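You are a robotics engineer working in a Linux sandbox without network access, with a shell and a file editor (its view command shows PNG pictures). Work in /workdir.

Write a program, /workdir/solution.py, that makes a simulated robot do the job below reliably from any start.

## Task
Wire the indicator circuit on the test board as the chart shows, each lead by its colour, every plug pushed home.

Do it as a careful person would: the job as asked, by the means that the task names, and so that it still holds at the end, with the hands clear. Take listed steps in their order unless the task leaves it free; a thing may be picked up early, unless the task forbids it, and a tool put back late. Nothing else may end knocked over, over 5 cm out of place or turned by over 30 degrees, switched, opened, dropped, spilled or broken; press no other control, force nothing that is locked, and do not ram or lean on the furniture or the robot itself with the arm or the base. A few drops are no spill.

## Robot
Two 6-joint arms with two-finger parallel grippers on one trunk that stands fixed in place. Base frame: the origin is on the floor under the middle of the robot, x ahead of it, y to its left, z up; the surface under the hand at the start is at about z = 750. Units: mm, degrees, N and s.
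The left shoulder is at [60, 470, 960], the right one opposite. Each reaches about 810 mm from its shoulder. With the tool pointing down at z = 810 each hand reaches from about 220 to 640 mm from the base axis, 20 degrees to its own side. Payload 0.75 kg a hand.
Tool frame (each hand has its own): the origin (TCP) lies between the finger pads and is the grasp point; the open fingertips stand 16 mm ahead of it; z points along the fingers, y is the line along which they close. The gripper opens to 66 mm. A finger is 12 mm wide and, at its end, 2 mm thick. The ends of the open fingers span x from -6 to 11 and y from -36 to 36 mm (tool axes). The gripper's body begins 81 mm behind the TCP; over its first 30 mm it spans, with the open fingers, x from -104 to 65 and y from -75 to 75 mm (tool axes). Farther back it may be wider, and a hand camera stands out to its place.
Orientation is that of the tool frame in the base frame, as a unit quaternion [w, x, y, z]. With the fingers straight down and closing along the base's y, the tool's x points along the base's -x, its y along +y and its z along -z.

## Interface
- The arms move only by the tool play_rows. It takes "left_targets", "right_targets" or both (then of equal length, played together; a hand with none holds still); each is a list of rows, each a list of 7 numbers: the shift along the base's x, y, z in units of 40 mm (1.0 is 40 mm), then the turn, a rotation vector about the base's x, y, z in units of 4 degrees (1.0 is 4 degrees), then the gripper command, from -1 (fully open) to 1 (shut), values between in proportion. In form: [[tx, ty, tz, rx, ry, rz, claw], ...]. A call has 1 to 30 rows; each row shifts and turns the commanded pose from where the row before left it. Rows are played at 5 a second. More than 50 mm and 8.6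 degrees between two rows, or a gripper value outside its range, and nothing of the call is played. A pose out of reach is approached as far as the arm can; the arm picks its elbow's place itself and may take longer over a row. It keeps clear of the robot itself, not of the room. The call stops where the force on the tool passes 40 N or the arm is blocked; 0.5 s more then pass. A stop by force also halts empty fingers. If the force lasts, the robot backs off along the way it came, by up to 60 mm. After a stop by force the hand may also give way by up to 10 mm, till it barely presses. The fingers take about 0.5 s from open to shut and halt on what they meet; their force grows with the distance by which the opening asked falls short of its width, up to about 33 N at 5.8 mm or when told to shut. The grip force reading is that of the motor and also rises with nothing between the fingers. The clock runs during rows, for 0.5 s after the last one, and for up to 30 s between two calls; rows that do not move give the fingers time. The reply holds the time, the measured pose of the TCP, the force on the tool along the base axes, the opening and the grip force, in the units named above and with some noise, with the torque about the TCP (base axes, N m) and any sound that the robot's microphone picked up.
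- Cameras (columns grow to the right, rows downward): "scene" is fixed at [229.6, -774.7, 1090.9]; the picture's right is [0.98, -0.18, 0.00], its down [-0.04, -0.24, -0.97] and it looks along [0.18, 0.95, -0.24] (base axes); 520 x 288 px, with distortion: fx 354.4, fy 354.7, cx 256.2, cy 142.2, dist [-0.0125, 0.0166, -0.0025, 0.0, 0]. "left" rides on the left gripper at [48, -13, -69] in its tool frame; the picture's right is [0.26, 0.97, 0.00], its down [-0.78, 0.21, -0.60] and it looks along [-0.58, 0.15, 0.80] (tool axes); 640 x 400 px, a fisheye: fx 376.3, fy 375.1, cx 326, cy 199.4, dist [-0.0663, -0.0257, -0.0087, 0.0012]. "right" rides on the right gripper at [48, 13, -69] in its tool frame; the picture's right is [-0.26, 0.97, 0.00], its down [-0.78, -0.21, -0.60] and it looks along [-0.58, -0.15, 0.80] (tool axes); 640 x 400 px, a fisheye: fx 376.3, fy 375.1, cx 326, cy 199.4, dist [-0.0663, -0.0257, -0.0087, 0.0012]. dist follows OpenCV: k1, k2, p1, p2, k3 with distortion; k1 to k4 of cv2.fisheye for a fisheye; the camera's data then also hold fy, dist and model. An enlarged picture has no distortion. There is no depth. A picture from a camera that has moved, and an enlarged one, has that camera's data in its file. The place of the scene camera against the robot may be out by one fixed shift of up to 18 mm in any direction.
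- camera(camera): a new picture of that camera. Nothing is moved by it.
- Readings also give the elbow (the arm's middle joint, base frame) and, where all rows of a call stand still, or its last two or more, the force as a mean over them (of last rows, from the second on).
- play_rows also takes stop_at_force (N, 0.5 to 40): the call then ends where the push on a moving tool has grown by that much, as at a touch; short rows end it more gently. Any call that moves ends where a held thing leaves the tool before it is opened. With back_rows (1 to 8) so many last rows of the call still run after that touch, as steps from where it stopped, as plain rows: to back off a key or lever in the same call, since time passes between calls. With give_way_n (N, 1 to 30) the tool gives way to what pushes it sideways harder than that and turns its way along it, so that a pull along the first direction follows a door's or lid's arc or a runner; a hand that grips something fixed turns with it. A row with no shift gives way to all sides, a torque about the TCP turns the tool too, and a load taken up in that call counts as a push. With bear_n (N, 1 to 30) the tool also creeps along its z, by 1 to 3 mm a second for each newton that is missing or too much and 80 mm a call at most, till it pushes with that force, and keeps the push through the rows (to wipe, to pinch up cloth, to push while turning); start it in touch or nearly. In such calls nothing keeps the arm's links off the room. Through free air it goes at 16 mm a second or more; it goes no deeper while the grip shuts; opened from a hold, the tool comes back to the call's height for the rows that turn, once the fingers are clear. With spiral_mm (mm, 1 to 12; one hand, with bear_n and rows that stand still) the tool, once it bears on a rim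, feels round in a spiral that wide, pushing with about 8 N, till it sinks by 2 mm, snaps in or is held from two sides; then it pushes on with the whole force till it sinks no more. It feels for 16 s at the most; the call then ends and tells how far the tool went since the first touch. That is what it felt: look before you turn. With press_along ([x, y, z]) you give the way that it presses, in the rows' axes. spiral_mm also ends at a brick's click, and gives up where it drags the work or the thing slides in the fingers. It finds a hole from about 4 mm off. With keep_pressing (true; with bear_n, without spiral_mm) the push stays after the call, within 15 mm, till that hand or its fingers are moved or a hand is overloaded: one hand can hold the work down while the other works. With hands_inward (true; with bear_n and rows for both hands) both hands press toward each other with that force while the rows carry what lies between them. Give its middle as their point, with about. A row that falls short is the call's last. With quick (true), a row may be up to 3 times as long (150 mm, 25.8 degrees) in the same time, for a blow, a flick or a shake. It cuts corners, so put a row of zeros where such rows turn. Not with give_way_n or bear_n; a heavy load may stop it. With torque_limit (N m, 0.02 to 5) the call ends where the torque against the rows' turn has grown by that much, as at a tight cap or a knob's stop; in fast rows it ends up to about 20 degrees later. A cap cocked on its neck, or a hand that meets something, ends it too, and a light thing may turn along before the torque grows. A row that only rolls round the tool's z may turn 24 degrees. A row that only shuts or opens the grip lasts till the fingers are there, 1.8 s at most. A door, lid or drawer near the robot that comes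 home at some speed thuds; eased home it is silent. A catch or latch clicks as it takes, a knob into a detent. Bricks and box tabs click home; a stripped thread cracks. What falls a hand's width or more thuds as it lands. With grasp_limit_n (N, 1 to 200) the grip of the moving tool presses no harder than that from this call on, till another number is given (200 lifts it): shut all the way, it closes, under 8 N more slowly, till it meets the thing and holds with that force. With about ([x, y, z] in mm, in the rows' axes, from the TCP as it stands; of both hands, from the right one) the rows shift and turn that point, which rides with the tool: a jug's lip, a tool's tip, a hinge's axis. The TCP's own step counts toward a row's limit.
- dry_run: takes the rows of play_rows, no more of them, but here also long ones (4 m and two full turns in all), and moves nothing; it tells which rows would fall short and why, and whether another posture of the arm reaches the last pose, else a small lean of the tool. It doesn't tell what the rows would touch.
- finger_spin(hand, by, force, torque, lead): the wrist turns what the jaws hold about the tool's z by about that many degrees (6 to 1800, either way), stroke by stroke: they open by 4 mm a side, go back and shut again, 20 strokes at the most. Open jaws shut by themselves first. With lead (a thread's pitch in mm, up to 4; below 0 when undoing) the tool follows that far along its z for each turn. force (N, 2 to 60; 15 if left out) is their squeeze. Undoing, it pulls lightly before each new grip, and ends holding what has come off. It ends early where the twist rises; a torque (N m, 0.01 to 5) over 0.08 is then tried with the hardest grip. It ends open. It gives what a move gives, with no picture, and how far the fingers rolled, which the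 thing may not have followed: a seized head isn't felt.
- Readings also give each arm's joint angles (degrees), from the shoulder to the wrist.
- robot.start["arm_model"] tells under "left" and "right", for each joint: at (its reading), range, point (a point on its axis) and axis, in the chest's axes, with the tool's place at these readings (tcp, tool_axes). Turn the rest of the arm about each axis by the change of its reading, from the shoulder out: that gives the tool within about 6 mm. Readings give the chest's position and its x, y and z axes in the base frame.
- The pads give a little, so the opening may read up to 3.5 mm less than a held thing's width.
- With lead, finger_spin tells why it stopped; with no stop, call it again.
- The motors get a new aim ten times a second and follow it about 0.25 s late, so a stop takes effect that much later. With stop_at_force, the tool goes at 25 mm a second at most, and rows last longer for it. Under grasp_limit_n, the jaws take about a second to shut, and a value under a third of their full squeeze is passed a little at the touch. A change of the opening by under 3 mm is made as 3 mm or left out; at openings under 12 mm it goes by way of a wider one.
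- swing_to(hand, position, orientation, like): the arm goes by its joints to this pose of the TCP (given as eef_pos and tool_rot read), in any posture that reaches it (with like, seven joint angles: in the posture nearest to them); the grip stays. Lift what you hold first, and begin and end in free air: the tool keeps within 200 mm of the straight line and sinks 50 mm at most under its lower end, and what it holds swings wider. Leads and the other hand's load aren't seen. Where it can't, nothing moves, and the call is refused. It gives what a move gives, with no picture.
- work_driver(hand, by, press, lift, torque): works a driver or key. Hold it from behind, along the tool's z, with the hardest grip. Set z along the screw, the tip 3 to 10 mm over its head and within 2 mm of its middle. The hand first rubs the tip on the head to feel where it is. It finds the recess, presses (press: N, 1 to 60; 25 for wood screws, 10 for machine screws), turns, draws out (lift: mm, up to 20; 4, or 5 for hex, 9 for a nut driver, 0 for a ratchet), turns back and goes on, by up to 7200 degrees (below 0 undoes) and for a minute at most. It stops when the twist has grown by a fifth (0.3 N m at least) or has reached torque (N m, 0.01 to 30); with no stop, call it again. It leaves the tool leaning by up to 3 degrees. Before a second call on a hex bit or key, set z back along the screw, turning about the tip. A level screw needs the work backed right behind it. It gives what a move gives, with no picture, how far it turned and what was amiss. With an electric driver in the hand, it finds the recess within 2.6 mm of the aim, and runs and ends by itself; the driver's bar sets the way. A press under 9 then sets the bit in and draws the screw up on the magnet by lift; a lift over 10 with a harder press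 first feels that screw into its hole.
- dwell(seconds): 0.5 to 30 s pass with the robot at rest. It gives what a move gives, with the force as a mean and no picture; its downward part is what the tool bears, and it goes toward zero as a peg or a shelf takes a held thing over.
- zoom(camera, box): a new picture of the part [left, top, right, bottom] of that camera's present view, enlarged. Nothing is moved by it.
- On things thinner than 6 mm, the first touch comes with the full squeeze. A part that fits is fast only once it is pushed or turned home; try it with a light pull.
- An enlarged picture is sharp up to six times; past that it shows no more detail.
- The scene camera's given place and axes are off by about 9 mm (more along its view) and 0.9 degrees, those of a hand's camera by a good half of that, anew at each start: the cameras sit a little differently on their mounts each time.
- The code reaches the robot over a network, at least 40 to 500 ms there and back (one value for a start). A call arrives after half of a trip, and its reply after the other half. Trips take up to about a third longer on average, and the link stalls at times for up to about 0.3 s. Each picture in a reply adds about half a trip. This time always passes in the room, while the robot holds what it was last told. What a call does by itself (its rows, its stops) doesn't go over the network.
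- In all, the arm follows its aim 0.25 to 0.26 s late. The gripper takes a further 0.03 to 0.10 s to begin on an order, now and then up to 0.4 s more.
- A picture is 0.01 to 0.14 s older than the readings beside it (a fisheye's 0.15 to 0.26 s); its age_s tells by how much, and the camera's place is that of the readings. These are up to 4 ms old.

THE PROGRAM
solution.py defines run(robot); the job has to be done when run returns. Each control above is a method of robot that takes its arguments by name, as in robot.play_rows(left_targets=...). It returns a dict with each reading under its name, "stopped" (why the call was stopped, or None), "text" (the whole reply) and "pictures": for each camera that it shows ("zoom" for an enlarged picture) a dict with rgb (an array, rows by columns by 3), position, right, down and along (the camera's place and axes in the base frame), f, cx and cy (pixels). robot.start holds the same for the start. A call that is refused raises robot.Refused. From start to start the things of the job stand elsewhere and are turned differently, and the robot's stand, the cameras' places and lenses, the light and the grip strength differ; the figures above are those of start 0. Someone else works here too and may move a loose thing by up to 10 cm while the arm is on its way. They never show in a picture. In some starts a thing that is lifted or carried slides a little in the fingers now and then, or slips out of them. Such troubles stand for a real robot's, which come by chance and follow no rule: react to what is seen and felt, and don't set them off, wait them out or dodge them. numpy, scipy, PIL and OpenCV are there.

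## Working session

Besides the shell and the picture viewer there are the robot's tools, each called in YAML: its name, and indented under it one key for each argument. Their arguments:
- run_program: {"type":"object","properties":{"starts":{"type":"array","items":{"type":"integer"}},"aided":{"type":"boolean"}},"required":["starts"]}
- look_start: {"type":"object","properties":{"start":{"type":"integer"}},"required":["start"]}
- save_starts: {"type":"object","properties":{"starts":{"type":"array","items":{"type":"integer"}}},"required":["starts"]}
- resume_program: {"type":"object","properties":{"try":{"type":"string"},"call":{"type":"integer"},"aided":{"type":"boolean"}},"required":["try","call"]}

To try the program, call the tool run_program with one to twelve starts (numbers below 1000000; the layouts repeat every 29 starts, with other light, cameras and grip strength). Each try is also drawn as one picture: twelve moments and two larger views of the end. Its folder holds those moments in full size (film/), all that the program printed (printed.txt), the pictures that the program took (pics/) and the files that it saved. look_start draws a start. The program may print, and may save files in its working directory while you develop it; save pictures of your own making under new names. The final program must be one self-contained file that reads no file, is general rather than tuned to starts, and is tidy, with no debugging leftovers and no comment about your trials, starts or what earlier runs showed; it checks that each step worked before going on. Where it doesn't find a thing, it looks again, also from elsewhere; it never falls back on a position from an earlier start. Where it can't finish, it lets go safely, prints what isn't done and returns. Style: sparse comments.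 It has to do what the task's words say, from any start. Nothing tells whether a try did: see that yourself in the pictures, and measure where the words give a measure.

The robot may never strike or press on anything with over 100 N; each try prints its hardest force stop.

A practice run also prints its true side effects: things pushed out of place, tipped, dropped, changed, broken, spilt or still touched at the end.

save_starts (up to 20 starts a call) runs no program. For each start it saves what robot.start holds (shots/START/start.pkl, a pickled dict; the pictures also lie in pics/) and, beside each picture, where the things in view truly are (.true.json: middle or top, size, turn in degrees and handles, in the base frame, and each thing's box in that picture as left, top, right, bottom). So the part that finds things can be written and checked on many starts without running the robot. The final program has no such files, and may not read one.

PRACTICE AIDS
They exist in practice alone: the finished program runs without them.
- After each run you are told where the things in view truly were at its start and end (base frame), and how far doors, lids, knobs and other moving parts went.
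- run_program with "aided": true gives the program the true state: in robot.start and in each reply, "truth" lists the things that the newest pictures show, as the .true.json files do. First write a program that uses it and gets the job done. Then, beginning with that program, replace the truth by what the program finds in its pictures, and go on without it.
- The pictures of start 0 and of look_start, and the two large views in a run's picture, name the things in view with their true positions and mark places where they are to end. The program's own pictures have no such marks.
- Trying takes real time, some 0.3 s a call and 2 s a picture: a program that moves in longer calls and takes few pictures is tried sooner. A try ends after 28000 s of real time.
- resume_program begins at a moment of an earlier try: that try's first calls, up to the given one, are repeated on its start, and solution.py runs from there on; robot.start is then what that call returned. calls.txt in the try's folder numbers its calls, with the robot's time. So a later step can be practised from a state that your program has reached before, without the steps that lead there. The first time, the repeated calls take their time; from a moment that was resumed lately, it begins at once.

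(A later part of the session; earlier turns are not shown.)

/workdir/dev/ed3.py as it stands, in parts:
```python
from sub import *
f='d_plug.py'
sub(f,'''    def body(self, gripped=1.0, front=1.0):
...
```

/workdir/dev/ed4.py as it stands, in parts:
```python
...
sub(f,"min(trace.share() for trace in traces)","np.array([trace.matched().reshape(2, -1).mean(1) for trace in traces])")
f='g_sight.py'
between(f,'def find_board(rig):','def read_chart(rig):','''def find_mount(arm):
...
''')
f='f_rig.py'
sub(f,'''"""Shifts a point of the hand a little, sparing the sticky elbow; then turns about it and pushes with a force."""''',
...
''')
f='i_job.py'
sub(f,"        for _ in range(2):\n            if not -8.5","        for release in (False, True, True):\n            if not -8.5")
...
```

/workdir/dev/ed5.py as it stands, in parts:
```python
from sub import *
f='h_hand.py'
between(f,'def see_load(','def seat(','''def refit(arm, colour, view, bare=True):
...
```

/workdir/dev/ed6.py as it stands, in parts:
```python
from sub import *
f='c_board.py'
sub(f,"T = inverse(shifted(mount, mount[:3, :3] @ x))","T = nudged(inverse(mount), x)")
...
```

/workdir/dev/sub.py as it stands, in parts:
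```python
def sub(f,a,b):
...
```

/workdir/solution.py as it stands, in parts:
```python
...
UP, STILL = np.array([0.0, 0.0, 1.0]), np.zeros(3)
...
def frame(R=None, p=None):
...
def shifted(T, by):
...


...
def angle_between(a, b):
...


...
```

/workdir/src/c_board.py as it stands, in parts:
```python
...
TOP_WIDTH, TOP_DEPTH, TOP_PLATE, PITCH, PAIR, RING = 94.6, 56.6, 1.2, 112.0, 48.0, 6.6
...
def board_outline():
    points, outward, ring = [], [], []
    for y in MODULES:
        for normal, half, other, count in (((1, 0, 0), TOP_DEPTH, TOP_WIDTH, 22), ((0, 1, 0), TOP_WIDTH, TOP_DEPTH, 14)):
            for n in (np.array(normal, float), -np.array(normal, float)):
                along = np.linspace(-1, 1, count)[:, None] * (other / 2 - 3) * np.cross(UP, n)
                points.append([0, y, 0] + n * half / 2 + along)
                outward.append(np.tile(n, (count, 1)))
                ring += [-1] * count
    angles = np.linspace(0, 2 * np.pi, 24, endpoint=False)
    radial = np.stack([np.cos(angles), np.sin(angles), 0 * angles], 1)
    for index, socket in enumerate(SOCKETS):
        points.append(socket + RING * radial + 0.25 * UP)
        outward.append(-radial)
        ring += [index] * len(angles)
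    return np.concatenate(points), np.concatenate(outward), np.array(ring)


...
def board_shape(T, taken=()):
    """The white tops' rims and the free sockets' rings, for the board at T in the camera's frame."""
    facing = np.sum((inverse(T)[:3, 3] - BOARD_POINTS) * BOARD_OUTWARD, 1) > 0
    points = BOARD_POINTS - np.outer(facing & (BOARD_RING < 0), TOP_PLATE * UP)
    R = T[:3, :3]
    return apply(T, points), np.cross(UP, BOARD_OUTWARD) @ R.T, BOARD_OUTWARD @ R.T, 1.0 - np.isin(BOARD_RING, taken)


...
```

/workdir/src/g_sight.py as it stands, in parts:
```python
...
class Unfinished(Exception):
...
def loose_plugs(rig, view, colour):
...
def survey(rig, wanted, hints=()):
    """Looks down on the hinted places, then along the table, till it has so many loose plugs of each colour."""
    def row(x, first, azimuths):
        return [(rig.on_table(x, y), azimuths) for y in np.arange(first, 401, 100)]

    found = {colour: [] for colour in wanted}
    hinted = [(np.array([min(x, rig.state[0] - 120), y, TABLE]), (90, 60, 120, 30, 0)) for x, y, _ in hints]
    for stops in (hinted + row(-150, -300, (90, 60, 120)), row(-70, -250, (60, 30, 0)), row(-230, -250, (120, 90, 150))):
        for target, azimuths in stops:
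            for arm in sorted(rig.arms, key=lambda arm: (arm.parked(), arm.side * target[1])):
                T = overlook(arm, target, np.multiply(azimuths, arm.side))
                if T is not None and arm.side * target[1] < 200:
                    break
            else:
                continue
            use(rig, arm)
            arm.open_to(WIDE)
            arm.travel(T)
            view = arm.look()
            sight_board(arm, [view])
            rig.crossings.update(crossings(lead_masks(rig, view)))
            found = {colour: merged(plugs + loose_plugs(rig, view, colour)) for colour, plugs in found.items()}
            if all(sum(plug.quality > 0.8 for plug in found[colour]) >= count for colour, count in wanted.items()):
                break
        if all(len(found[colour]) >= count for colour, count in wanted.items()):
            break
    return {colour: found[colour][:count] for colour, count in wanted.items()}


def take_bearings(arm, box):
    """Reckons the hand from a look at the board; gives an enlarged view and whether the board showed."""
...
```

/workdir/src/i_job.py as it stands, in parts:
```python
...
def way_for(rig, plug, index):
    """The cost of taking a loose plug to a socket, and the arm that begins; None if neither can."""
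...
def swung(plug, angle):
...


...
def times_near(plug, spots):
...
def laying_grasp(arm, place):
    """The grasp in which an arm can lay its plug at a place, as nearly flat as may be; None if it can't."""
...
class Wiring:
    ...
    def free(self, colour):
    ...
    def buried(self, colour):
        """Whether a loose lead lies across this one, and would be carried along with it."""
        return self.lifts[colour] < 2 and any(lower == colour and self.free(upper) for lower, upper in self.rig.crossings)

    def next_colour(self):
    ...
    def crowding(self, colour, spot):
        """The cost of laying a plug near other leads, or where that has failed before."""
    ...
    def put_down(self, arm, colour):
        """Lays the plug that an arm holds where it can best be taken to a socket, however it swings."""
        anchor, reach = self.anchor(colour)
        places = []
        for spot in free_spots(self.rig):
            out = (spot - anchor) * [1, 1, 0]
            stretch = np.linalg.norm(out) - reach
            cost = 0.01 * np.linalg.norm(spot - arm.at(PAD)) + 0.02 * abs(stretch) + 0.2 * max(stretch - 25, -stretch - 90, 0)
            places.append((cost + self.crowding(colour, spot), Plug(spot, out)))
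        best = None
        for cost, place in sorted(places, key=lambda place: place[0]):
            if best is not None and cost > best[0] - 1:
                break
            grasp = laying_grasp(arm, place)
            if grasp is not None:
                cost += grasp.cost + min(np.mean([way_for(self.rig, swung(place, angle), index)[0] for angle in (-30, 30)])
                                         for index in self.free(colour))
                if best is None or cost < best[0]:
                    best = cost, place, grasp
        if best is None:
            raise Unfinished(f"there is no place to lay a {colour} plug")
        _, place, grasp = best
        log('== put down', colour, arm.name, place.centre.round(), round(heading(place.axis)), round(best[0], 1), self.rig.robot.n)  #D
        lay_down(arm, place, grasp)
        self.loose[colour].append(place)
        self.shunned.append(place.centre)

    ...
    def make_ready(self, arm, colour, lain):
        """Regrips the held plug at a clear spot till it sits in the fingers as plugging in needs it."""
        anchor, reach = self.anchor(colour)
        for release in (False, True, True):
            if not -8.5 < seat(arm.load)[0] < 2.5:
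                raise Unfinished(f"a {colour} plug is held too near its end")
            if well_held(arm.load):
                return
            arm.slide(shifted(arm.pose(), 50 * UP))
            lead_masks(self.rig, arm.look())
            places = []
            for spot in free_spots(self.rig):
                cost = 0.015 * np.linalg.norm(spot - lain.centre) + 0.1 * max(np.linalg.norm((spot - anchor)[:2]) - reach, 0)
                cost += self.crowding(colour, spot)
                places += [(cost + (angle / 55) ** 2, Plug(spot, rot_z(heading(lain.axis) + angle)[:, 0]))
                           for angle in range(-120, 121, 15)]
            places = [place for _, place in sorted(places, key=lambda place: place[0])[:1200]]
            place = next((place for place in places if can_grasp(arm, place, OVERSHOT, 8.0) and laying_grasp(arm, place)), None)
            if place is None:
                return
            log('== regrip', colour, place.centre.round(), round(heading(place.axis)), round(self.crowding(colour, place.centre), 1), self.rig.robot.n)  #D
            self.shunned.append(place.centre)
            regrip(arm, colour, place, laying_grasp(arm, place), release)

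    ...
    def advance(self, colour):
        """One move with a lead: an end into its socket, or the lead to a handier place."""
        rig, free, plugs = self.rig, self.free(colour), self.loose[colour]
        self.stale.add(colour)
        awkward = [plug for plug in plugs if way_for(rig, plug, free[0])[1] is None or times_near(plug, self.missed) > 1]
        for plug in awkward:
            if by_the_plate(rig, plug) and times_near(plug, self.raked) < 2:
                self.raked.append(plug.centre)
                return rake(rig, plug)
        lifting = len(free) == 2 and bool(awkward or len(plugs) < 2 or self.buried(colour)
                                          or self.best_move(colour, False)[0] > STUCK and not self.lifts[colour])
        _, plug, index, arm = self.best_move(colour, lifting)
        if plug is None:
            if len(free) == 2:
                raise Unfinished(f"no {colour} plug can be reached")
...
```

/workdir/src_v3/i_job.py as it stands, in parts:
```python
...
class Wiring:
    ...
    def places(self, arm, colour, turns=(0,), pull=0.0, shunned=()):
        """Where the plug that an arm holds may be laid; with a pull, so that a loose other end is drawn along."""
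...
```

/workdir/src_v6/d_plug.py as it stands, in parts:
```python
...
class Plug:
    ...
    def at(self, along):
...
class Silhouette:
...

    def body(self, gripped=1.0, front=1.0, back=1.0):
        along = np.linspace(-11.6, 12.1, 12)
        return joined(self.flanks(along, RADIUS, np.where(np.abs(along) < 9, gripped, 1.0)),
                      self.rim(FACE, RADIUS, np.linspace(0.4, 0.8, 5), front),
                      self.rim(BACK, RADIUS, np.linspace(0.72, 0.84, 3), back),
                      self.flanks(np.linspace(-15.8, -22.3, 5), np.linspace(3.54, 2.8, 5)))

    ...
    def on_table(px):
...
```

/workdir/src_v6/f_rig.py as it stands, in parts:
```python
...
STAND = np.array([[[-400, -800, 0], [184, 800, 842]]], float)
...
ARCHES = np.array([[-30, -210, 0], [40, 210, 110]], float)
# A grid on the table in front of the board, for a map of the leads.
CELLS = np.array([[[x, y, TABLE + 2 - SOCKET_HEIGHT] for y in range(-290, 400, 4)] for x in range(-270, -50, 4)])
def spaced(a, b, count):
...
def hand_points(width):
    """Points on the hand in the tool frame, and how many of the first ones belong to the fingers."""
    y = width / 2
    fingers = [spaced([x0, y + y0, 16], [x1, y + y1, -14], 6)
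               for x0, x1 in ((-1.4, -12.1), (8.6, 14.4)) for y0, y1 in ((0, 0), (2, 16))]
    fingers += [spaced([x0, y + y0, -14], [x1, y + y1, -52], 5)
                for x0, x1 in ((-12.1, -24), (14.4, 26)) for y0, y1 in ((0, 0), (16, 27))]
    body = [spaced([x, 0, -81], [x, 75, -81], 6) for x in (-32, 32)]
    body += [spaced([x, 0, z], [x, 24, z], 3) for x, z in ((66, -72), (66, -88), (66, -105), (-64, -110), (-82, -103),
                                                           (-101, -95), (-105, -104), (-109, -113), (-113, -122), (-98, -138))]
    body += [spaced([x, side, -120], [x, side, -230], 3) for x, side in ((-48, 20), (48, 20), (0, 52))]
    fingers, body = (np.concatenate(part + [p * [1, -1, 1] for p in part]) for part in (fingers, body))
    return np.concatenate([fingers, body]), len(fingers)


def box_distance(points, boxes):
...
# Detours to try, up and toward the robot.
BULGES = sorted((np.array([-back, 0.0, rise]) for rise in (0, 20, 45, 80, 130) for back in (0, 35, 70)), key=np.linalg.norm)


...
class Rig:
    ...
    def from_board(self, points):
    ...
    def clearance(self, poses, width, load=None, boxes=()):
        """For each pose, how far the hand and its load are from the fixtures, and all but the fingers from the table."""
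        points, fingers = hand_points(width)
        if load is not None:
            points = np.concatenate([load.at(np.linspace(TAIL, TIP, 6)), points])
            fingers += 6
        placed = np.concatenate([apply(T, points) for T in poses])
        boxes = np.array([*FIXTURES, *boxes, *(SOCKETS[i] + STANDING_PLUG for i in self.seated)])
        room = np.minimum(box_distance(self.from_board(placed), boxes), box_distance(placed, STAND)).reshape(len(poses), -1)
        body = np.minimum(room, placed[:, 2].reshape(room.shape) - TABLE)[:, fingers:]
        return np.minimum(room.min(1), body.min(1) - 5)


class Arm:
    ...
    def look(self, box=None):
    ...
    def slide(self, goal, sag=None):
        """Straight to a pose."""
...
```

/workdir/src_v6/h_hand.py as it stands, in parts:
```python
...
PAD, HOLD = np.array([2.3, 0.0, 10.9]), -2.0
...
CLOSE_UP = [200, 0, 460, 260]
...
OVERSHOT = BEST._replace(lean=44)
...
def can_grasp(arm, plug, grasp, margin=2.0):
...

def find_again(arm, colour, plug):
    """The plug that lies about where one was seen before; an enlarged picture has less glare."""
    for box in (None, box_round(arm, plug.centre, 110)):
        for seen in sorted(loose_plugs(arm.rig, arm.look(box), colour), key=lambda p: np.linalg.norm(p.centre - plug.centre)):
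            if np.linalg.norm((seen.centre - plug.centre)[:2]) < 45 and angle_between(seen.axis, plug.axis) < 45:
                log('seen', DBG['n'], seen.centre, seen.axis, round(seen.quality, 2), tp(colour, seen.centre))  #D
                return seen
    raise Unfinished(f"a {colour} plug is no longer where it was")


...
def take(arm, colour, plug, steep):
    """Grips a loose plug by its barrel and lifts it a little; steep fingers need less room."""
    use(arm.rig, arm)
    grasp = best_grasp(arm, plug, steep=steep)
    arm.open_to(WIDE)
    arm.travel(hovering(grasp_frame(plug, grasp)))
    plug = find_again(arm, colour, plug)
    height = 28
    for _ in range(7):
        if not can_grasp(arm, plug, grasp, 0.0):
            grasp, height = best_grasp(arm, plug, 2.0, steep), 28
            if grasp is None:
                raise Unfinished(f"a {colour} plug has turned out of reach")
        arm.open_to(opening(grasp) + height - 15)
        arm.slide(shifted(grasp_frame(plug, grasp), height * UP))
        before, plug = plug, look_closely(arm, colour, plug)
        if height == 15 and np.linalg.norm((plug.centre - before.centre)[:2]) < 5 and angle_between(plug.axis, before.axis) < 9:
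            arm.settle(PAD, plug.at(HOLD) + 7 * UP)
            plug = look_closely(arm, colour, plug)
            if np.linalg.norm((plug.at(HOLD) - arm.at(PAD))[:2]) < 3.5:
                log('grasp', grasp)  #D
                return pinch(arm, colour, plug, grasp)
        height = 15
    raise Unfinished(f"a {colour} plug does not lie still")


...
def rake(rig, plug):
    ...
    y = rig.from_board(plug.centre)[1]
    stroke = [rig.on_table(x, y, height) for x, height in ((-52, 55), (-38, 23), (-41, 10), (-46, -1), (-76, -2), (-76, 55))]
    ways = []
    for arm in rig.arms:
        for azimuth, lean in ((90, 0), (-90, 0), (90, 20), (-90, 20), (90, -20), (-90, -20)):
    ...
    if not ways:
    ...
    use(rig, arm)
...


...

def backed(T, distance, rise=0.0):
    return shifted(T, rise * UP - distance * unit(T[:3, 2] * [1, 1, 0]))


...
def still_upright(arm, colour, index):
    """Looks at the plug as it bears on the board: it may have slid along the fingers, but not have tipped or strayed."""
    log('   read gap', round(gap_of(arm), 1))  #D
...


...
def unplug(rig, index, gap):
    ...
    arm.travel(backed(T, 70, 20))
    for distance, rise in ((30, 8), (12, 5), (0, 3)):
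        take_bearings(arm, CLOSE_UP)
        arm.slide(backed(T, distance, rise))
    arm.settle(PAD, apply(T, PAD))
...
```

```bash
cd /workdir && python3 - <<'EOF'
import sys; sys.path.insert(0,'dev')
from sub import *
sub('c_board.py',"""        for normal, half, other, count in (((1, 0, 0), TOP_DEPTH, TOP_WIDTH, 22), ((0, 1, 0), TOP_WIDTH, TOP_DEPTH, 14)):
""","""        for normal, span, other, count in (((1, 0, 0), TOP_DEPTH, TOP_WIDTH, 22),
                                           ((0, 1, 0), TOP_WIDTH, TOP_DEPTH, 14)):
""")
sub('c_board.py',"n * half / 2 + along","n * span / 2 + along")
sub('c_board.py',"    facing = np.sum(","    near = np.sum(")
sub('c_board.py',"np.outer(facing & ","np.outer(near & ")
sub('d_plug.py',"def body(self, gripped=1.0, front=1.0, back=1.0):","def body(self, middle=1.0, front=1.0, back=1.0):")
sub('d_plug.py',"np.where(np.abs(along) < 9, gripped, 1.0)","np.where(np.abs(along) < 9, middle, 1.0)")
sub('f_rig.py',"""    body += [spaced([x, 0, z], [x, 24, z], 3) for x, z in ((66, -72), (66, -88), (66, -105), (-64, -110), (-82, -103),
                                                           (-101, -95), (-105, -104), (-109, -113), (-113, -122), (-98, -138))]
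""","""    body += [spaced([x, 0, z], [x, 24, z], 3) for x, z in CAMERA_CORNERS]
""")
sub('f_rig.py',"""# A grid on the table in front""","""# The cameras that stand out from a hand, as x and z in the tool frame.
CAMERA_CORNERS = ((66, -72), (66, -88), (66, -105), (-64, -110), (-82, -103), (-101, -95), (-105, -104), (-109, -113),
                  (-113, -122), (-98, -138))
# A grid on the table in front""")
sub('f_rig.py',"""for back in (0, 35, 70)), key=np.linalg.norm)""","""for back in (0, 35, 70)),
                key=np.linalg.norm)""")
sub('f_rig.py','''"""For each pose, how far the hand and its load are from the fixtures, and all but the fingers from the table."""''','''"""For each pose, the room between hand and load and the fixtures; the fingers alone may near the table."""''')
sub('f_rig.py',"""        room = np.minimum(box_distance(self.from_board(placed), boxes), box_distance(placed, STAND)).reshape(len(poses), -1)
""","""        room = np.minimum(box_distance(self.from_board(placed), boxes), box_distance(placed, STAND))
        room = room.reshape(len(poses), -1)
""")
sub('g_sight.py',"""    for stops in (hinted + row(-150, -300, (90, 60, 120)), row(-70, -250, (60, 30, 0)), row(-230, -250, (120, 90, 150))):
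""","""    for stops in (hinted + row(-150, -300, (90, 60, 120)), row(-70, -250, (60, 30, 0)),
                  row(-230, -250, (120, 90, 150))):
""")
sub('h_hand.py',"""        for seen in sorted(loose_plugs(arm.rig, arm.look(box), colour), key=lambda p: np.linalg.norm(p.centre - plug.centre)):
            if np.linalg.norm((seen.centre - plug.centre)[:2]) < 45 and angle_between(seen.axis, plug.axis) < 45:
""","""        found = loose_plugs(arm.rig, arm.look(box), colour)
        for seen in sorted(found, key=lambda seen: np.linalg.norm(seen.centre - plug.centre)):
            if alike(seen, plug, 45, 45):
""")
sub('h_hand.py',"""def find_again(arm, colour, plug):""","""def alike(plug, other, distance, angle):
    return np.linalg.norm((plug.centre - other.centre)[:2]) < distance and angle_between(plug.axis, other.axis) < angle


def find_again(arm, colour, plug):""")
sub('h_hand.py',"""        if height == 15 and np.linalg.norm((plug.centre - before.centre)[:2]) < 5 and angle_between(plug.axis, before.axis) < 9:
""","""        if height == 15 and alike(plug, before, 5, 9):
""")
sub('h_hand.py',"""    stroke = [rig.on_table(x, y, height) for x, height in ((-52, 55), (-38, 23), (-41, 10), (-46, -1), (-76, -2), (-76, 55))]
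""","""    stroke = [rig.on_table(x, y, height)
              for x, height in ((-52, 55), (-38, 23), (-41, 10), (-46, -1), (-76, -2), (-76, 55))]
""")
sub('h_hand.py','''"""Looks at the plug as it bears on the board: it may have slid along the fingers, but not have tipped or strayed."""''','''"""Looks at the plug as it bears on the board: it may have slid in the fingers, but not tipped or strayed."""''')
sub('h_hand.py',"""def backed(T, distance, rise=0.0):
    return shifted(T, rise * UP""","""def backed(T, distance, height=0.0):
    return shifted(T, height * UP""")
sub('h_hand.py',"""    for distance, rise in ((30, 8), (12, 5), (0, 3)):
        take_bearings(arm, CLOSE_UP)
        arm.slide(backed(T, distance, rise))""","""    for distance, height in ((30, 8), (12, 5), (0, 3)):
        take_bearings(arm, CLOSE_UP)
        arm.slide(backed(T, distance, height))""")
sub('f_rig.py',"np.array([-back, 0.0, rise]) for rise in","np.array([-back, 0.0, up]) for up in")
sub('i_job.py',"""        return self.lifts[colour] < 2 and any(lower == colour and self.free(upper) for lower, upper in self.rig.crossings)
""","""        over = [upper for lower, upper in self.rig.crossings if lower == colour]
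        return self.lifts[colour] < 2 and any(map(self.free, over))
""")
sub('i_job.py',"""            cost = 0.01 * np.linalg.norm(spot - arm.at(PAD)) + 0.02 * abs(stretch) + 0.2 * max(stretch - 25, -stretch - 90, 0)
            places.append((cost + self.crowding(colour, spot), Plug(spot, out)))
""","""            cost = 0.02 * abs(stretch) + 0.2 * max(stretch - 25, -stretch - 90, 0)
            cost += 0.01 * np.linalg.norm(spot - arm.at(PAD)) + self.crowding(colour, spot)
            places.append((cost, Plug(spot, out)))
""")
sub('i_job.py',"""                cost += grasp.cost + min(np.mean([way_for(self.rig, swung(place, angle), index)[0] for angle in (-30, 30)])
                                         for index in self.free(colour))
""","""                swings = [swung(place, angle) for angle in (-30, 30)]
                cost += grasp.cost + min(np.mean([way_for(self.rig, plug, index)[0] for plug in swings])
                                         for index in self.free(colour))
""")
sub('i_job.py',"""                cost = 0.015 * np.linalg.norm(spot - lain.centre) + 0.1 * max(np.linalg.norm((spot - anchor)[:2]) - reach, 0)
                cost += self.crowding(colour, spot)
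""","""                cost = 0.1 * max(np.linalg.norm((spot - anchor)[:2]) - reach, 0)
                cost += 0.015 * np.linalg.norm(spot - lain.centre) + self.crowding(colour, spot)
""")
sub('i_job.py',"""            place = next((place for place in places if can_grasp(arm, place, OVERSHOT, 8.0) and laying_grasp(arm, place)), None)
""","""            place = next((place for place in places
                          if can_grasp(arm, place, OVERSHOT, 8.0) and laying_grasp(arm, place)), None)
""")
sub('i_job.py',"""        awkward = [plug for plug in plugs if way_for(rig, plug, free[0])[1] is None or times_near(plug, self.missed) > 1]
""","""        awkward = [plug for plug in plugs
                   if way_for(rig, plug, free[0])[1] is None or times_near(plug, self.missed) > 1]
""")
EOF
python3 dev/build.py final && awk 'length>120{print FNR": "length": "$0}' solution.py; python3 dev/lint.py; python3 dev/build.py dev/cap.py; cp -r src src_v7
```

```text
unused top ['run']
unused attrs set()
undefined joined {'parts'}
```

run_program:
  starts: [116,119,122,125,127,128,129,139,140,141,143,144]
  aided: false

```text
start 116: the program ran to its end; ended at 1064 s after 501 calls; force stops 0; side effects: none; picture: runs/044_start116/film.png
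truly, at the start (base frame, mm): red lead middle [376.0, -19.0, 753.0]; red plug middle [369.0, 161.0, 756.0], turned 7.0 degrees; red plug middle [354.0, -197.0, 756.0], turned -10.0 degrees; yellow lead middle [274.0, -49.0, 753.0]; yellow plug middle [256.0, 130.0, 756.0], turned 8.0 degrees; yellow plug middle [262.0, -228.0, 756.0], turned -7.0 degrees; blue lead middle [423.0, 84.0, 753.0]; blue plug middle [377.0, 258.0, 756.0], turned 17.0 degrees; blue plug middle [440.0, -95.0, 756.0], turned 2.0 degrees; green lead middle [337.0, 10.0, 753.0]; green plug middle [336.0, 190.0, 756.0], turned 4.0 degrees; green plug middle [308.0, -167.0, 756.0], turned -11.0 degrees
truly, at the end (base frame, mm): red lead middle [518.0, 45.0, 881.0]; red plug middle [523.0, 162.0, 804.0], turned 159.0 degrees; red plug middle [523.0, -62.0, 804.0], turned 5.0 degrees; yellow lead middle [511.0, -193.0, 842.0]; yellow plug middle [523.0, -174.0, 804.0], turned 0.0 degrees; yellow plug middle [523.0, -110.0, 804.0], turned -17.0 degrees; blue lead middle [543.0, -80.0, 856.0]; blue plug middle [523.0, 50.0, 804.0], turned -10.0 degrees; blue plug middle [523.0, -222.0, 804.0], turned 92.0 degrees; green lead middle [516.0, 84.0, 891.0]; green plug middle [523.0, 114.0, 804.0], turned 26.0 degrees; green plug middle [523.0, 2.0, 804.0], turned 2.0 degrees
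seated 8 troubles 0 relays 0 lifts 0 rakes 0 regrips 1 calls 501

start 119: the program ran to its end; ended at 2189 s after 1305 calls; force stops 1, the hardest at 40 N; side effects: none; picture: runs/044_start119/film.png
truly, at the start (base frame, mm): red lead middle [416.0, 104.0, 754.0]; red plug middle [408.0, 281.0, 756.0], turned 1.0 degrees; red plug middle [392.0, -71.0, 757.0], turned 23.0 degrees; yellow lead middle [307.0, 114.0, 753.0]; yellow plug middle [298.0, 294.0, 756.0], turned 5.0 degrees; yellow plug middle [286.0, -64.0, 756.0], turned -10.0 degrees; blue lead middle [421.0, 69.0, 753.0]; blue plug middle [377.0, 241.0, 756.0], turned 11.0 degrees; blue plug middle [434.0, -108.0, 756.0], turned 5.0 degrees; green lead middle [394.0, -31.0, 753.0]; green plug middle [359.0, 141.0, 756.0], turned 14.0 degrees; green plug middle [373.0, -205.0, 756.0], turned -7.0 degrees
truly, at the end (base frame, mm): red lead middle [353.0, 32.0, 755.0]; red plug middle [313.0, -125.0, 756.0], turned -25.0 degrees; red plug middle [345.0, 180.0, 756.0], turned -55.0 degrees; yellow lead middle [546.0, -110.0, 888.0]; yellow plug middle [523.0, -60.0, 804.0], turned -18.0 degrees; yellow plug middle [523.0, -124.0, 804.0], turned 17.0 degrees; blue lead middle [525.0, -46.0, 832.0]; blue plug middle [523.0, 99.0, 804.0], turned 6.0 degrees; blue plug middle [523.0, -172.0, 804.0], turned -16.0 degrees; green lead middle [398.0, -23.0, 762.0]; green plug middle [377.0, -110.0, 757.0], turned 113.0 degrees; green plug middle [390.0, 134.0, 756.0], turned -138.0 degrees
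truly, parts that move: rear wheel turns from 0 (shut) to 360 (open) degrees: 0 at the start, 0 to 0 on the way, 0 at the end
Traceback (most recent call last):
  File "solution.py", line 2040, in run
    Wiring(rig, chart).work()
    ~~~~~~~~~~~~~~~~~~~~~~~^^
  File "solution.py", line 2008, in work
    self.attempt(colour, lambda: self.advance(colour))
    ~~~~~~~~~~~~^^^^^^^^^^^^^^^^^^^^^^^^^^^^^^^^^^^^^^
  File "solution.py", line 1983, in attempt
    step()
    ~~~~^^
  File "solution.py", line 2008, in <lambda>
    self.attempt(colour, lambda: self.advance(colour))
                                 ~~~~~~~~~~~~^^^^^^^^
  File "solution.py", line 1951, in advance
    take(arm, colour, plug, steep)
    ~~~~^^^^^^^^^^^^^^^^^^^^^^^^^^
  File "solution.py", line 1425, in take
    arm.settle(PAD, plug.at(HOLD) + 7 * UP)
    ~~~~~~~~~~^^^^^^^^^^^^^^^^^^^^^^^^^^^^^
  File "solution.py", line 947, in settle
    self.bear(point, self.sag(), miss)
    ~~~~~~~~~^^^^^^^^^^^^^^^^^^^^^^^^^
  File "solution.py", line 936, in bear
    self.play(commands)
    ~~~~~~~~~^^^^^^^^^^
  File "solution.py", line 887, in play
    self.rig.reply = self.rig.robot.play_rows(**{self.name + "_targets": rows[first:first + 30]}, **options)
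                     ~~~~~~~~~~~~~~~~~~~~~~~~^^^^^^^^^^^^^^^^^^^^^^^^^^^^^^^^^^^^^^^^^^^^^^^^^^^^^^^^^^^^^^^
  File "solution.py", line 2080, in call
    if s.n == CAP: s.n += 1; log('!! cap'); raise s.Refused('cap')
                                            ^^^^^^^^^^^^^^^^^^^^^^
Refused: cap
Stopped early: cap.
Not done: red in socket 1, red in socket 5, green in socket 2, green in socket 4 (counted from the left).
seated 4 troubles 12 relays 1 lifts 4 rakes 0 regrips 3 calls 1306

start 122: the program ran to its end; ended at 1054 s after 558 calls; force stops 0; side effects: none; picture: runs/044_start122/film.png
truly, at the start (base frame, mm): red lead middle [420.0, 60.0, 753.0]; red plug middle [411.0, 239.0, 756.0], turned 3.0 degrees; red plug middle [384.0, -109.0, 757.0], turned 136.0 degrees; yellow lead middle [296.0, -63.0, 753.0]; yellow plug middle [280.0, 116.0, 756.0], turned 8.0 degrees; yellow plug middle [283.0, -242.0, 756.0], turned -8.0 degrees; blue lead middle [425.0, -54.0, 756.0]; blue plug middle [427.0, 124.0, 756.0], turned -2.0 degrees; blue plug middle [384.0, -227.0, 756.0], turned -10.0 degrees; green lead middle [348.0, -64.0, 753.0]; green plug middle [332.0, 114.0, 756.0], turned 10.0 degrees; green plug middle [335.0, -243.0, 756.0], turned -7.0 degrees
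truly, at the end (base frame, mm): red lead middle [525.0, 56.0, 883.0]; red plug middle [523.0, 162.0, 804.0], turned -91.0 degrees; red plug middle [523.0, -62.0, 804.0], turned -179.0 degrees; yellow lead middle [543.0, -167.0, 887.0]; yellow plug middle [523.0, -110.0, 804.0], turned 3.0 degrees; yellow plug middle [523.0, -174.0, 804.0], turned -18.0 degrees; blue lead middle [522.0, -84.0, 848.0]; blue plug middle [523.0, 50.0, 804.0], turned 124.0 degrees; blue plug middle [523.0, -222.0, 804.0], turned 70.0 degrees; green lead middle [540.0, 81.0, 891.0]; green plug middle [523.0, 114.0, 804.0], turned 16.0 degrees; green plug middle [523.0, 2.0, 804.0], turned 3.0 degrees
truly, parts that move: rear wheel turns from 0 (shut) to 360 (open) degrees: 0 at the start, 0 to 0 on the way, 0 at the end
seated 8 troubles 0 relays 1 lifts 1 rakes 0 regrips 0 calls 558

start 125: the program ran to its end; ended at 890 s after 546 calls; force stops 0; side effects: none; picture: runs/044_start125/film.png
truly, at the start (base frame, mm): red lead middle [373.0, 47.0, 753.0]; red plug middle [327.0, 221.0, 756.0], turned 19.0 degrees; red plug middle [390.0, -131.0, 756.0], turned 3.0 degrees; yellow lead middle [280.0, 2.0, 753.0]; yellow plug middle [272.0, 182.0, 756.0], turned 5.0 degrees; yellow plug middle [259.0, -176.0, 756.0], turned -10.0 degrees; blue lead middle [400.0, -79.0, 753.0]; blue plug middle [405.0, 100.0, 756.0], turned 1.0 degrees; blue plug middle [366.0, -255.0, 756.0], turned -15.0 degrees; green lead middle [336.0, -38.0, 753.0]; green plug middle [319.0, 141.0, 756.0], turned 10.0 degrees; green plug middle [324.0, -217.0, 756.0], turned -6.0 degrees
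truly, at the end (base frame, mm): red lead middle [520.0, 59.0, 883.0]; red plug middle [523.0, 162.0, 804.0], turned 54.0 degrees; red plug middle [523.0, -62.0, 804.0], turned 1.0 degrees; yellow lead middle [512.0, -166.0, 892.0]; yellow plug middle [523.0, -110.0, 804.0], turned 16.0 degrees; yellow plug middle [523.0, -174.0, 804.0], turned -54.0 degrees; blue lead middle [526.0, -87.0, 868.0]; blue plug middle [523.0, 50.0, 804.0], turned 11.0 degrees; blue plug middle [523.0, -222.0, 804.0], turned -53.0 degrees; green lead middle [507.0, 55.0, 898.0]; green plug middle [523.0, 114.0, 804.0], turned 145.0 degrees; green plug middle [523.0, 2.0, 804.0], turned 0.0 degrees
seated 8 troubles 0 relays 0 lifts 0 rakes 0 regrips 3 calls 546

start 127: the program ran to its end; ended at 2794 s after 1305 calls; force stops 3, the hardest at 55 N; side effects: none; picture: runs/044_start127/film.png
truly, at the start (base frame, mm): red lead middle [459.0, 13.0, 754.0]; red plug middle [454.0, 192.0, 756.0], turned 6.0 degrees; red plug middle [450.0, -165.0, 756.0], turned -6.0 degrees; yellow lead middle [280.0, 51.0, 753.0]; yellow plug middle [259.0, 230.0, 756.0], turned 9.0 degrees; yellow plug middle [272.0, -128.0, 756.0], turned -6.0 degrees; blue lead middle [432.0, 71.0, 753.0]; blue plug middle [415.0, 250.0, 756.0], turned 8.0 degrees; blue plug middle [420.0, -108.0, 756.0], turned -8.0 degrees; green lead middle [330.0, -8.0, 753.0]; green plug middle [314.0, 171.0, 756.0], turned 10.0 degrees; green plug middle [318.0, -187.0, 756.0], turned -6.0 degrees
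truly, at the end (base frame, mm): red lead middle [517.0, 118.0, 866.0]; red plug middle [523.0, 212.0, 805.0], turned 125.0 degrees; red plug middle [523.0, -12.0, 804.0], turned -2.0 degrees; yellow lead middle [459.0, -87.0, 789.0]; yellow plug middle [449.0, -136.0, 756.0], turned -37.0 degrees; yellow plug middle [523.0, -124.0, 806.0], turned -142.0 degrees; blue lead middle [523.0, -37.0, 867.0]; blue plug middle [523.0, 100.0, 804.0], turned -2.0 degrees; blue plug middle [523.0, -172.0, 804.0], turned -88.0 degrees; green lead middle [536.0, 96.0, 866.0]; green plug middle [523.0, 164.0, 804.0], turned -16.0 degrees; green plug middle [523.0, 52.0, 804.0], turned 29.0 degrees
Traceback (most recent call last):
  File "solution.py", line 2040, in run
    Wiring(rig, chart).work()
    ~~~~~~~~~~~~~~~~~~~~~~~^^
  File "solution.py", line 2008, in work
    self.attempt(colour, lambda: self.advance(colour))
    ~~~~~~~~~~~~^^^^^^^^^^^^^^^^^^^^^^^^^^^^^^^^^^^^^^
  File "solution.py", line 1983, in attempt
    step()
    ~~~~^^
  File "solution.py", line 2008, in <lambda>
    self.attempt(colour, lambda: self.advance(colour))
                                 ~~~~~~~~~~~~^^^^^^^^
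  File "solution.py", line 1951, in advance
    take(arm, colour, plug, steep)
    ~~~~^^^^^^^^^^^^^^^^^^^^^^^^^^
  File "solution.py", line 1421, in take
    arm.open_to(opening(grasp) + height - 15)
    ~~~~~~~~~~~^^^^^^^^^^^^^^^^^^^^^^^^^^^^^^
  File "solution.py", line 989, in open_to
    self.play([], 3)
    ~~~~~~~~~^^^^^^^
  File "solution.py", line 887, in play
    self.rig.reply = self.rig.robot.play_rows(**{self.name + "_targets": rows[first:first + 30]}, **options)
                     ~~~~~~~~~~~~~~~~~~~~~~~~^^^^^^^^^^^^^^^^^^^^^^^^^^^^^^^^^^^^^^^^^^^^^^^^^^^^^^^^^^^^^^^
  File "solution.py", line 2080, in call
    if s.n == CAP: s.n += 1; log('!! cap'); raise s.Refused('cap')
                                            ^^^^^^^^^^^^^^^^^^^^^^
Refused: cap
Stopped early: cap.
Not done: yellow in socket 6 (counted from the left).
seated 7 troubles 21 relays 3 lifts 2 rakes 0 regrips 9 calls 1306

start 128: the program ran to its end; ended at 1083 s after 572 calls; force stops 0; side effects: none; picture: runs/044_start128/film.png
truly, at the start (base frame, mm): red lead middle [400.0, 21.0, 753.0]; red plug middle [383.0, 200.0, 756.0], turned 10.0 degrees; red plug middle [388.0, -158.0, 756.0], turned -6.0 degrees; yellow lead middle [275.0, -63.0, 753.0]; yellow plug middle [266.0, 116.0, 756.0], turned 5.0 degrees; yellow plug middle [254.0, -241.0, 756.0], turned -10.0 degrees; blue lead middle [457.0, -29.0, 753.0]; blue plug middle [438.0, 150.0, 756.0], turned 8.0 degrees; blue plug middle [446.0, -208.0, 756.0], turned -7.0 degrees; green lead middle [319.0, -77.0, 753.0]; green plug middle [315.0, 102.0, 756.0], turned 5.0 degrees; green plug middle [293.0, -255.0, 756.0], turned -10.0 degrees
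truly, at the end (base frame, mm): red lead middle [517.0, 56.0, 883.0]; red plug middle [523.0, 162.0, 804.0], turned 70.0 degrees; red plug middle [523.0, -62.0, 804.0], turned 5.0 degrees; yellow lead middle [509.0, -106.0, 880.0]; yellow plug middle [523.0, -110.0, 804.0], turned 108.0 degrees; yellow plug middle [523.0, -174.0, 804.0], turned 0.0 degrees; blue lead middle [530.0, -87.0, 869.0]; blue plug middle [523.0, 50.0, 804.0], turned -7.0 degrees; blue plug middle [523.0, -222.0, 804.0], turned -39.0 degrees; green lead middle [499.0, 55.0, 895.0]; green plug middle [523.0, 114.0, 804.0], turned 144.0 degrees; green plug middle [523.0, 2.0, 804.0], turned -1.0 degrees
seated 8 troubles 0 relays 0 lifts 1 rakes 0 regrips 1 calls 572

start 129: the program ran to its end; ended at 1140 s after 608 calls; force stops 0; side effects: none; picture: runs/044_start129/film.png
truly, at the start (base frame, mm): red lead middle [385.0, 19.0, 753.0]; red plug middle [386.0, 198.0, 756.0], turned 4.0 degrees; red plug middle [355.0, -158.0, 756.0], turned -12.0 degrees; yellow lead middle [291.0, 43.0, 753.0]; yellow plug middle [298.0, 221.0, 756.0], turned 4.0 degrees; yellow plug middle [290.0, -137.0, 756.0], turned -7.0 degrees; blue lead middle [458.0, 64.0, 753.0]; blue plug middle [466.0, 244.0, 756.0], turned -1.0 degrees; blue plug middle [428.0, -112.0, 756.0], turned -13.0 degrees; green lead middle [315.0, -44.0, 753.0]; green plug middle [318.0, 135.0, 756.0], turned 3.0 degrees; green plug middle [282.0, -221.0, 756.0], turned -13.0 degrees
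truly, at the end (base frame, mm): red lead middle [527.0, 58.0, 883.0]; red plug middle [523.0, 162.0, 804.0], turned 55.0 degrees; red plug middle [523.0, -62.0, 804.0], turned 14.0 degrees; yellow lead middle [542.0, -114.0, 892.0]; yellow plug middle [523.0, -110.0, 804.0], turned 95.0 degrees; yellow plug middle [523.0, -174.0, 804.0], turned 4.0 degrees; blue lead middle [540.0, -81.0, 860.0]; blue plug middle [523.0, 50.0, 804.0], turned -3.0 degrees; blue plug middle [523.0, -222.0, 804.0], turned 59.0 degrees; green lead middle [522.0, 76.0, 895.0]; green plug middle [523.0, 114.0, 804.0], turned 34.0 degrees; green plug middle [523.0, 2.0, 804.0], turned 2.0 degrees
truly, parts that move: rear wheel turns from 0 (shut) to 360 (open) degrees: 0 at the start, 0 to 0 on the way, 0 at the end
seated 8 troubles 1 relays 0 lifts 0 rakes 0 regrips 1 calls 608

start 139: the program ran to its end; ended at 1164 s after 542 calls; force stops 0; side effects: none; picture: runs/044_start139/film.png
truly, at the start (base frame, mm): red lead middle [418.0, 53.0, 753.0]; red plug middle [407.0, 233.0, 756.0], turned 8.0 degrees; red plug middle [399.0, -125.0, 756.0], turned -9.0 degrees; yellow lead middle [291.0, 92.0, 753.0]; yellow plug middle [263.0, 270.0, 756.0], turned 11.0 degrees; yellow plug middle [290.0, -87.0, 756.0], turned -4.0 degrees; blue lead middle [450.0, -62.0, 753.0]; blue plug middle [472.0, 117.0, 756.0], turned 1.0 degrees; blue plug middle [430.0, -238.0, 756.0], turned -22.0 degrees; green lead middle [338.0, -30.0, 753.0]; green plug middle [346.0, 149.0, 756.0], turned 2.0 degrees; green plug middle [301.0, -206.0, 756.0], turned -14.0 degrees
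truly, at the end (base frame, mm): red lead middle [493.0, 50.0, 872.0]; red plug middle [523.0, 162.0, 804.0], turned 80.0 degrees; red plug middle [523.0, -62.0, 804.0], turned -15.0 degrees; yellow lead middle [504.0, -121.0, 896.0]; yellow plug middle [523.0, -110.0, 804.0], turned 145.0 degrees; yellow plug middle [523.0, -174.0, 804.0], turned 1.0 degrees; blue lead middle [531.0, -87.0, 863.0]; blue plug middle [523.0, 50.0, 804.0], turned 24.0 degrees; blue plug middle [523.0, -222.0, 804.0], turned -71.0 degrees; green lead middle [499.0, 77.0, 883.0]; green plug middle [523.0, 114.0, 804.0], turned 30.0 degrees; green plug middle [523.0, 2.0, 804.0], turned 1.0 degrees
truly, parts that move: rear wheel turns from 0 (shut) to 360 (open) degrees: 0 at the start, 0 to 0 on the way, 0 at the end
seated 8 troubles 1 relays 0 lifts 0 rakes 1 regrips 1 calls 542

start 140: the program ran to its end; ended at 969 s after 575 calls; force stops 0; side effects: none; picture: runs/044_start140/film.png
truly, at the start (base frame, mm): red lead middle [377.0, -163.0, 753.0]; red plug middle [361.0, 16.0, 756.0], turned 11.0 degrees; red plug middle [363.0, -342.0, 756.0], turned -7.0 degrees; yellow lead middle [294.0, -131.0, 753.0]; yellow plug middle [285.0, 49.0, 756.0], turned 6.0 degrees; yellow plug middle [274.0, -309.0, 756.0], turned -10.0 degrees; blue lead middle [463.0, -115.0, 753.0]; blue plug middle [454.0, 63.0, 756.0], turned 9.0 degrees; blue plug middle [475.0, -295.0, 756.0], turned -3.0 degrees; green lead middle [340.0, -92.0, 754.0]; green plug middle [366.0, 87.0, 756.0], turned -7.0 degrees; green plug middle [316.0, -267.0, 756.0], turned -14.0 degrees
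truly, at the end (base frame, mm): red lead middle [514.0, -52.0, 884.0]; red plug middle [523.0, 62.0, 804.0], turned 100.0 degrees; red plug middle [523.0, -162.0, 804.0], turned 4.0 degrees; yellow lead middle [531.0, -282.0, 873.0]; yellow plug middle [523.0, -210.0, 804.0], turned 0.0 degrees; yellow plug middle [523.0, -274.0, 804.0], turned -20.0 degrees; blue lead middle [535.0, -184.0, 863.0]; blue plug middle [523.0, -50.0, 804.0], turned 4.0 degrees; blue plug middle [523.0, -322.0, 804.0], turned -84.0 degrees; green lead middle [525.0, -52.0, 903.0]; green plug middle [523.0, 14.0, 804.0], turned 173.0 degrees; green plug middle [523.0, -98.0, 804.0], turned 6.0 degrees; rear wheel middle [646.0, 529.0, 1072.0], turned to 0.0 degrees (shut 0.0, open 360.0)
truly, parts that move: rear wheel turns from 0 (shut) to 360 (open) degrees: 0 at the start, 0 to 0 on the way, 0 at the end
seated 8 troubles 0 relays 0 lifts 0 rakes 2 regrips 2 calls 575

start 141: the program ran to its end; ended at 982 s after 599 calls; force stops 0; side effects: none; picture: runs/044_start141/film.png
truly, at the start (base frame, mm): red lead middle [447.0, -50.0, 753.0]; red plug middle [456.0, 129.0, 756.0], turned 2.0 degrees; red plug middle [449.0, -229.0, 756.0], turned -6.0 degrees; yellow lead middle [293.0, 13.0, 753.0]; yellow plug middle [264.0, 191.0, 756.0], turned 12.0 degrees; yellow plug middle [293.0, -166.0, 756.0], turned -3.0 degrees; blue lead middle [426.0, 58.0, 753.0]; blue plug middle [362.0, 226.0, 756.0], turned 24.0 degrees; blue plug middle [462.0, -117.0, 756.0], turned 2.0 degrees; green lead middle [369.0, -51.0, 753.0]; green plug middle [349.0, 127.0, 756.0], turned 11.0 degrees; green plug middle [360.0, -230.0, 756.0], turned -5.0 degrees
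truly, at the end (base frame, mm): red lead middle [537.0, 56.0, 878.0]; red plug middle [523.0, 162.0, 804.0], turned 127.0 degrees; red plug middle [523.0, -62.0, 804.0], turned 17.0 degrees; yellow lead middle [514.0, -117.0, 892.0]; yellow plug middle [523.0, -110.0, 804.0], turned 68.0 degrees; yellow plug middle [523.0, -174.0, 804.0], turned 16.0 degrees; blue lead middle [530.0, -83.0, 869.0]; blue plug middle [523.0, 50.0, 804.0], turned 35.0 degrees; blue plug middle [523.0, -222.0, 804.0], turned 18.0 degrees; green lead middle [523.0, 74.0, 896.0]; green plug middle [523.0, 114.0, 804.0], turned 10.0 degrees; green plug middle [523.0, 2.0, 804.0], turned 13.0 degrees
truly, parts that move: rear wheel turns from 0 (shut) to 360 (open) degrees: 0 at the start, 0 to 0 on the way, 0 at the end
seated 8 troubles 2 relays 2 lifts 0 rakes 0 regrips 3 calls 599

start 143: the program ran to its end; ended at 994 s after 613 calls; force stops 0; side effects: none; picture: runs/044_start143/film.png
truly, at the start (base frame, mm): red lead middle [465.0, 68.0, 753.0]; red plug middle [476.0, 251.0, 756.0], turned 2.0 degrees; red plug middle [454.0, -106.0, 756.0], turned -6.0 degrees; yellow lead middle [318.0, 60.0, 754.0]; yellow plug middle [262.0, 232.0, 756.0], turned -177.0 degrees; yellow plug middle [364.0, -114.0, 756.0], turned -162.0 degrees; blue lead middle [399.0, 147.0, 753.0]; blue plug middle [342.0, 318.0, 756.0], turned 21.0 degrees; blue plug middle [427.0, -30.0, 756.0], turned 4.0 degrees; green lead middle [324.0, 66.0, 753.0]; green plug middle [318.0, 244.0, 756.0], turned 14.0 degrees; green plug middle [310.0, -113.0, 756.0], turned -3.0 degrees
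truly, at the end (base frame, mm): red lead middle [532.0, 149.0, 878.0]; red plug middle [523.0, 262.0, 804.0], turned 39.0 degrees; red plug middle [523.0, 38.0, 804.0], turned -6.0 degrees; yellow lead middle [510.0, -17.0, 892.0]; yellow plug middle [523.0, -10.0, 804.0], turned 89.0 degrees; yellow plug middle [523.0, -74.0, 804.0], turned 5.0 degrees; blue lead middle [533.0, 19.0, 857.0]; blue plug middle [523.0, 150.0, 804.0], turned -8.0 degrees; blue plug middle [523.0, -122.0, 804.0], turned 18.0 degrees; green lead middle [532.0, 180.0, 894.0]; green plug middle [523.0, 214.0, 804.0], turned 0.0 degrees; green plug middle [523.0, 102.0, 804.0], turned 0.0 degrees
seated 8 troubles 1 relays 1 lifts 0 rakes 1 regrips 4 calls 613

start 144: the program ran to its end; ended at 1963 s after 1185 calls; force stops 2, the hardest at 40 N; side effects: none; picture: runs/044_start144/film.png
truly, at the start (base frame, mm): red lead middle [411.0, 0.0, 753.0]; red plug middle [443.0, 176.0, 756.0], turned -2.0 degrees; red plug middle [390.0, -177.0, 756.0], turned -7.0 degrees; yellow lead middle [422.0, -101.0, 753.0]; yellow plug middle [457.0, 73.0, 756.0], turned -8.0 degrees; yellow plug middle [361.0, -269.0, 756.0], turned -18.0 degrees; blue lead middle [425.0, -98.0, 754.0]; blue plug middle [387.0, 79.0, 756.0], turned -179.0 degrees; blue plug middle [435.0, -278.0, 756.0], turned -174.0 degrees; green lead middle [334.0, -50.0, 753.0]; green plug middle [318.0, 129.0, 756.0], turned 9.0 degrees; green plug middle [320.0, -229.0, 756.0], turned -7.0 degrees
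truly, at the end (base frame, mm): red lead middle [509.0, 5.0, 858.0]; red plug middle [523.0, 113.0, 804.0], turned -14.0 degrees; red plug middle [523.0, -112.0, 804.0], turned 5.0 degrees; yellow lead middle [490.0, -146.0, 826.0]; yellow plug middle [523.0, -160.0, 804.0], turned 23.0 degrees; yellow plug middle [523.0, -224.0, 804.0], turned 92.0 degrees; blue lead middle [525.0, -135.0, 869.0]; blue plug middle [523.0, -272.0, 804.0], turned 164.0 degrees; blue plug middle [523.0, 0.0, 804.0], turned -125.0 degrees; green lead middle [516.0, -14.0, 864.0]; green plug middle [523.0, 64.0, 804.0], turned 163.0 degrees; green plug middle [523.0, -48.0, 804.0], turned 4.0 degrees
truly, parts that move: rear wheel turns from 0 (shut) to 360 (open) degrees: 0 at the start, 0 to 0 on the way, 0 at the end
seated 8 troubles 13 relays 4 lifts 2 rakes 0 regrips 5 calls 1185
```

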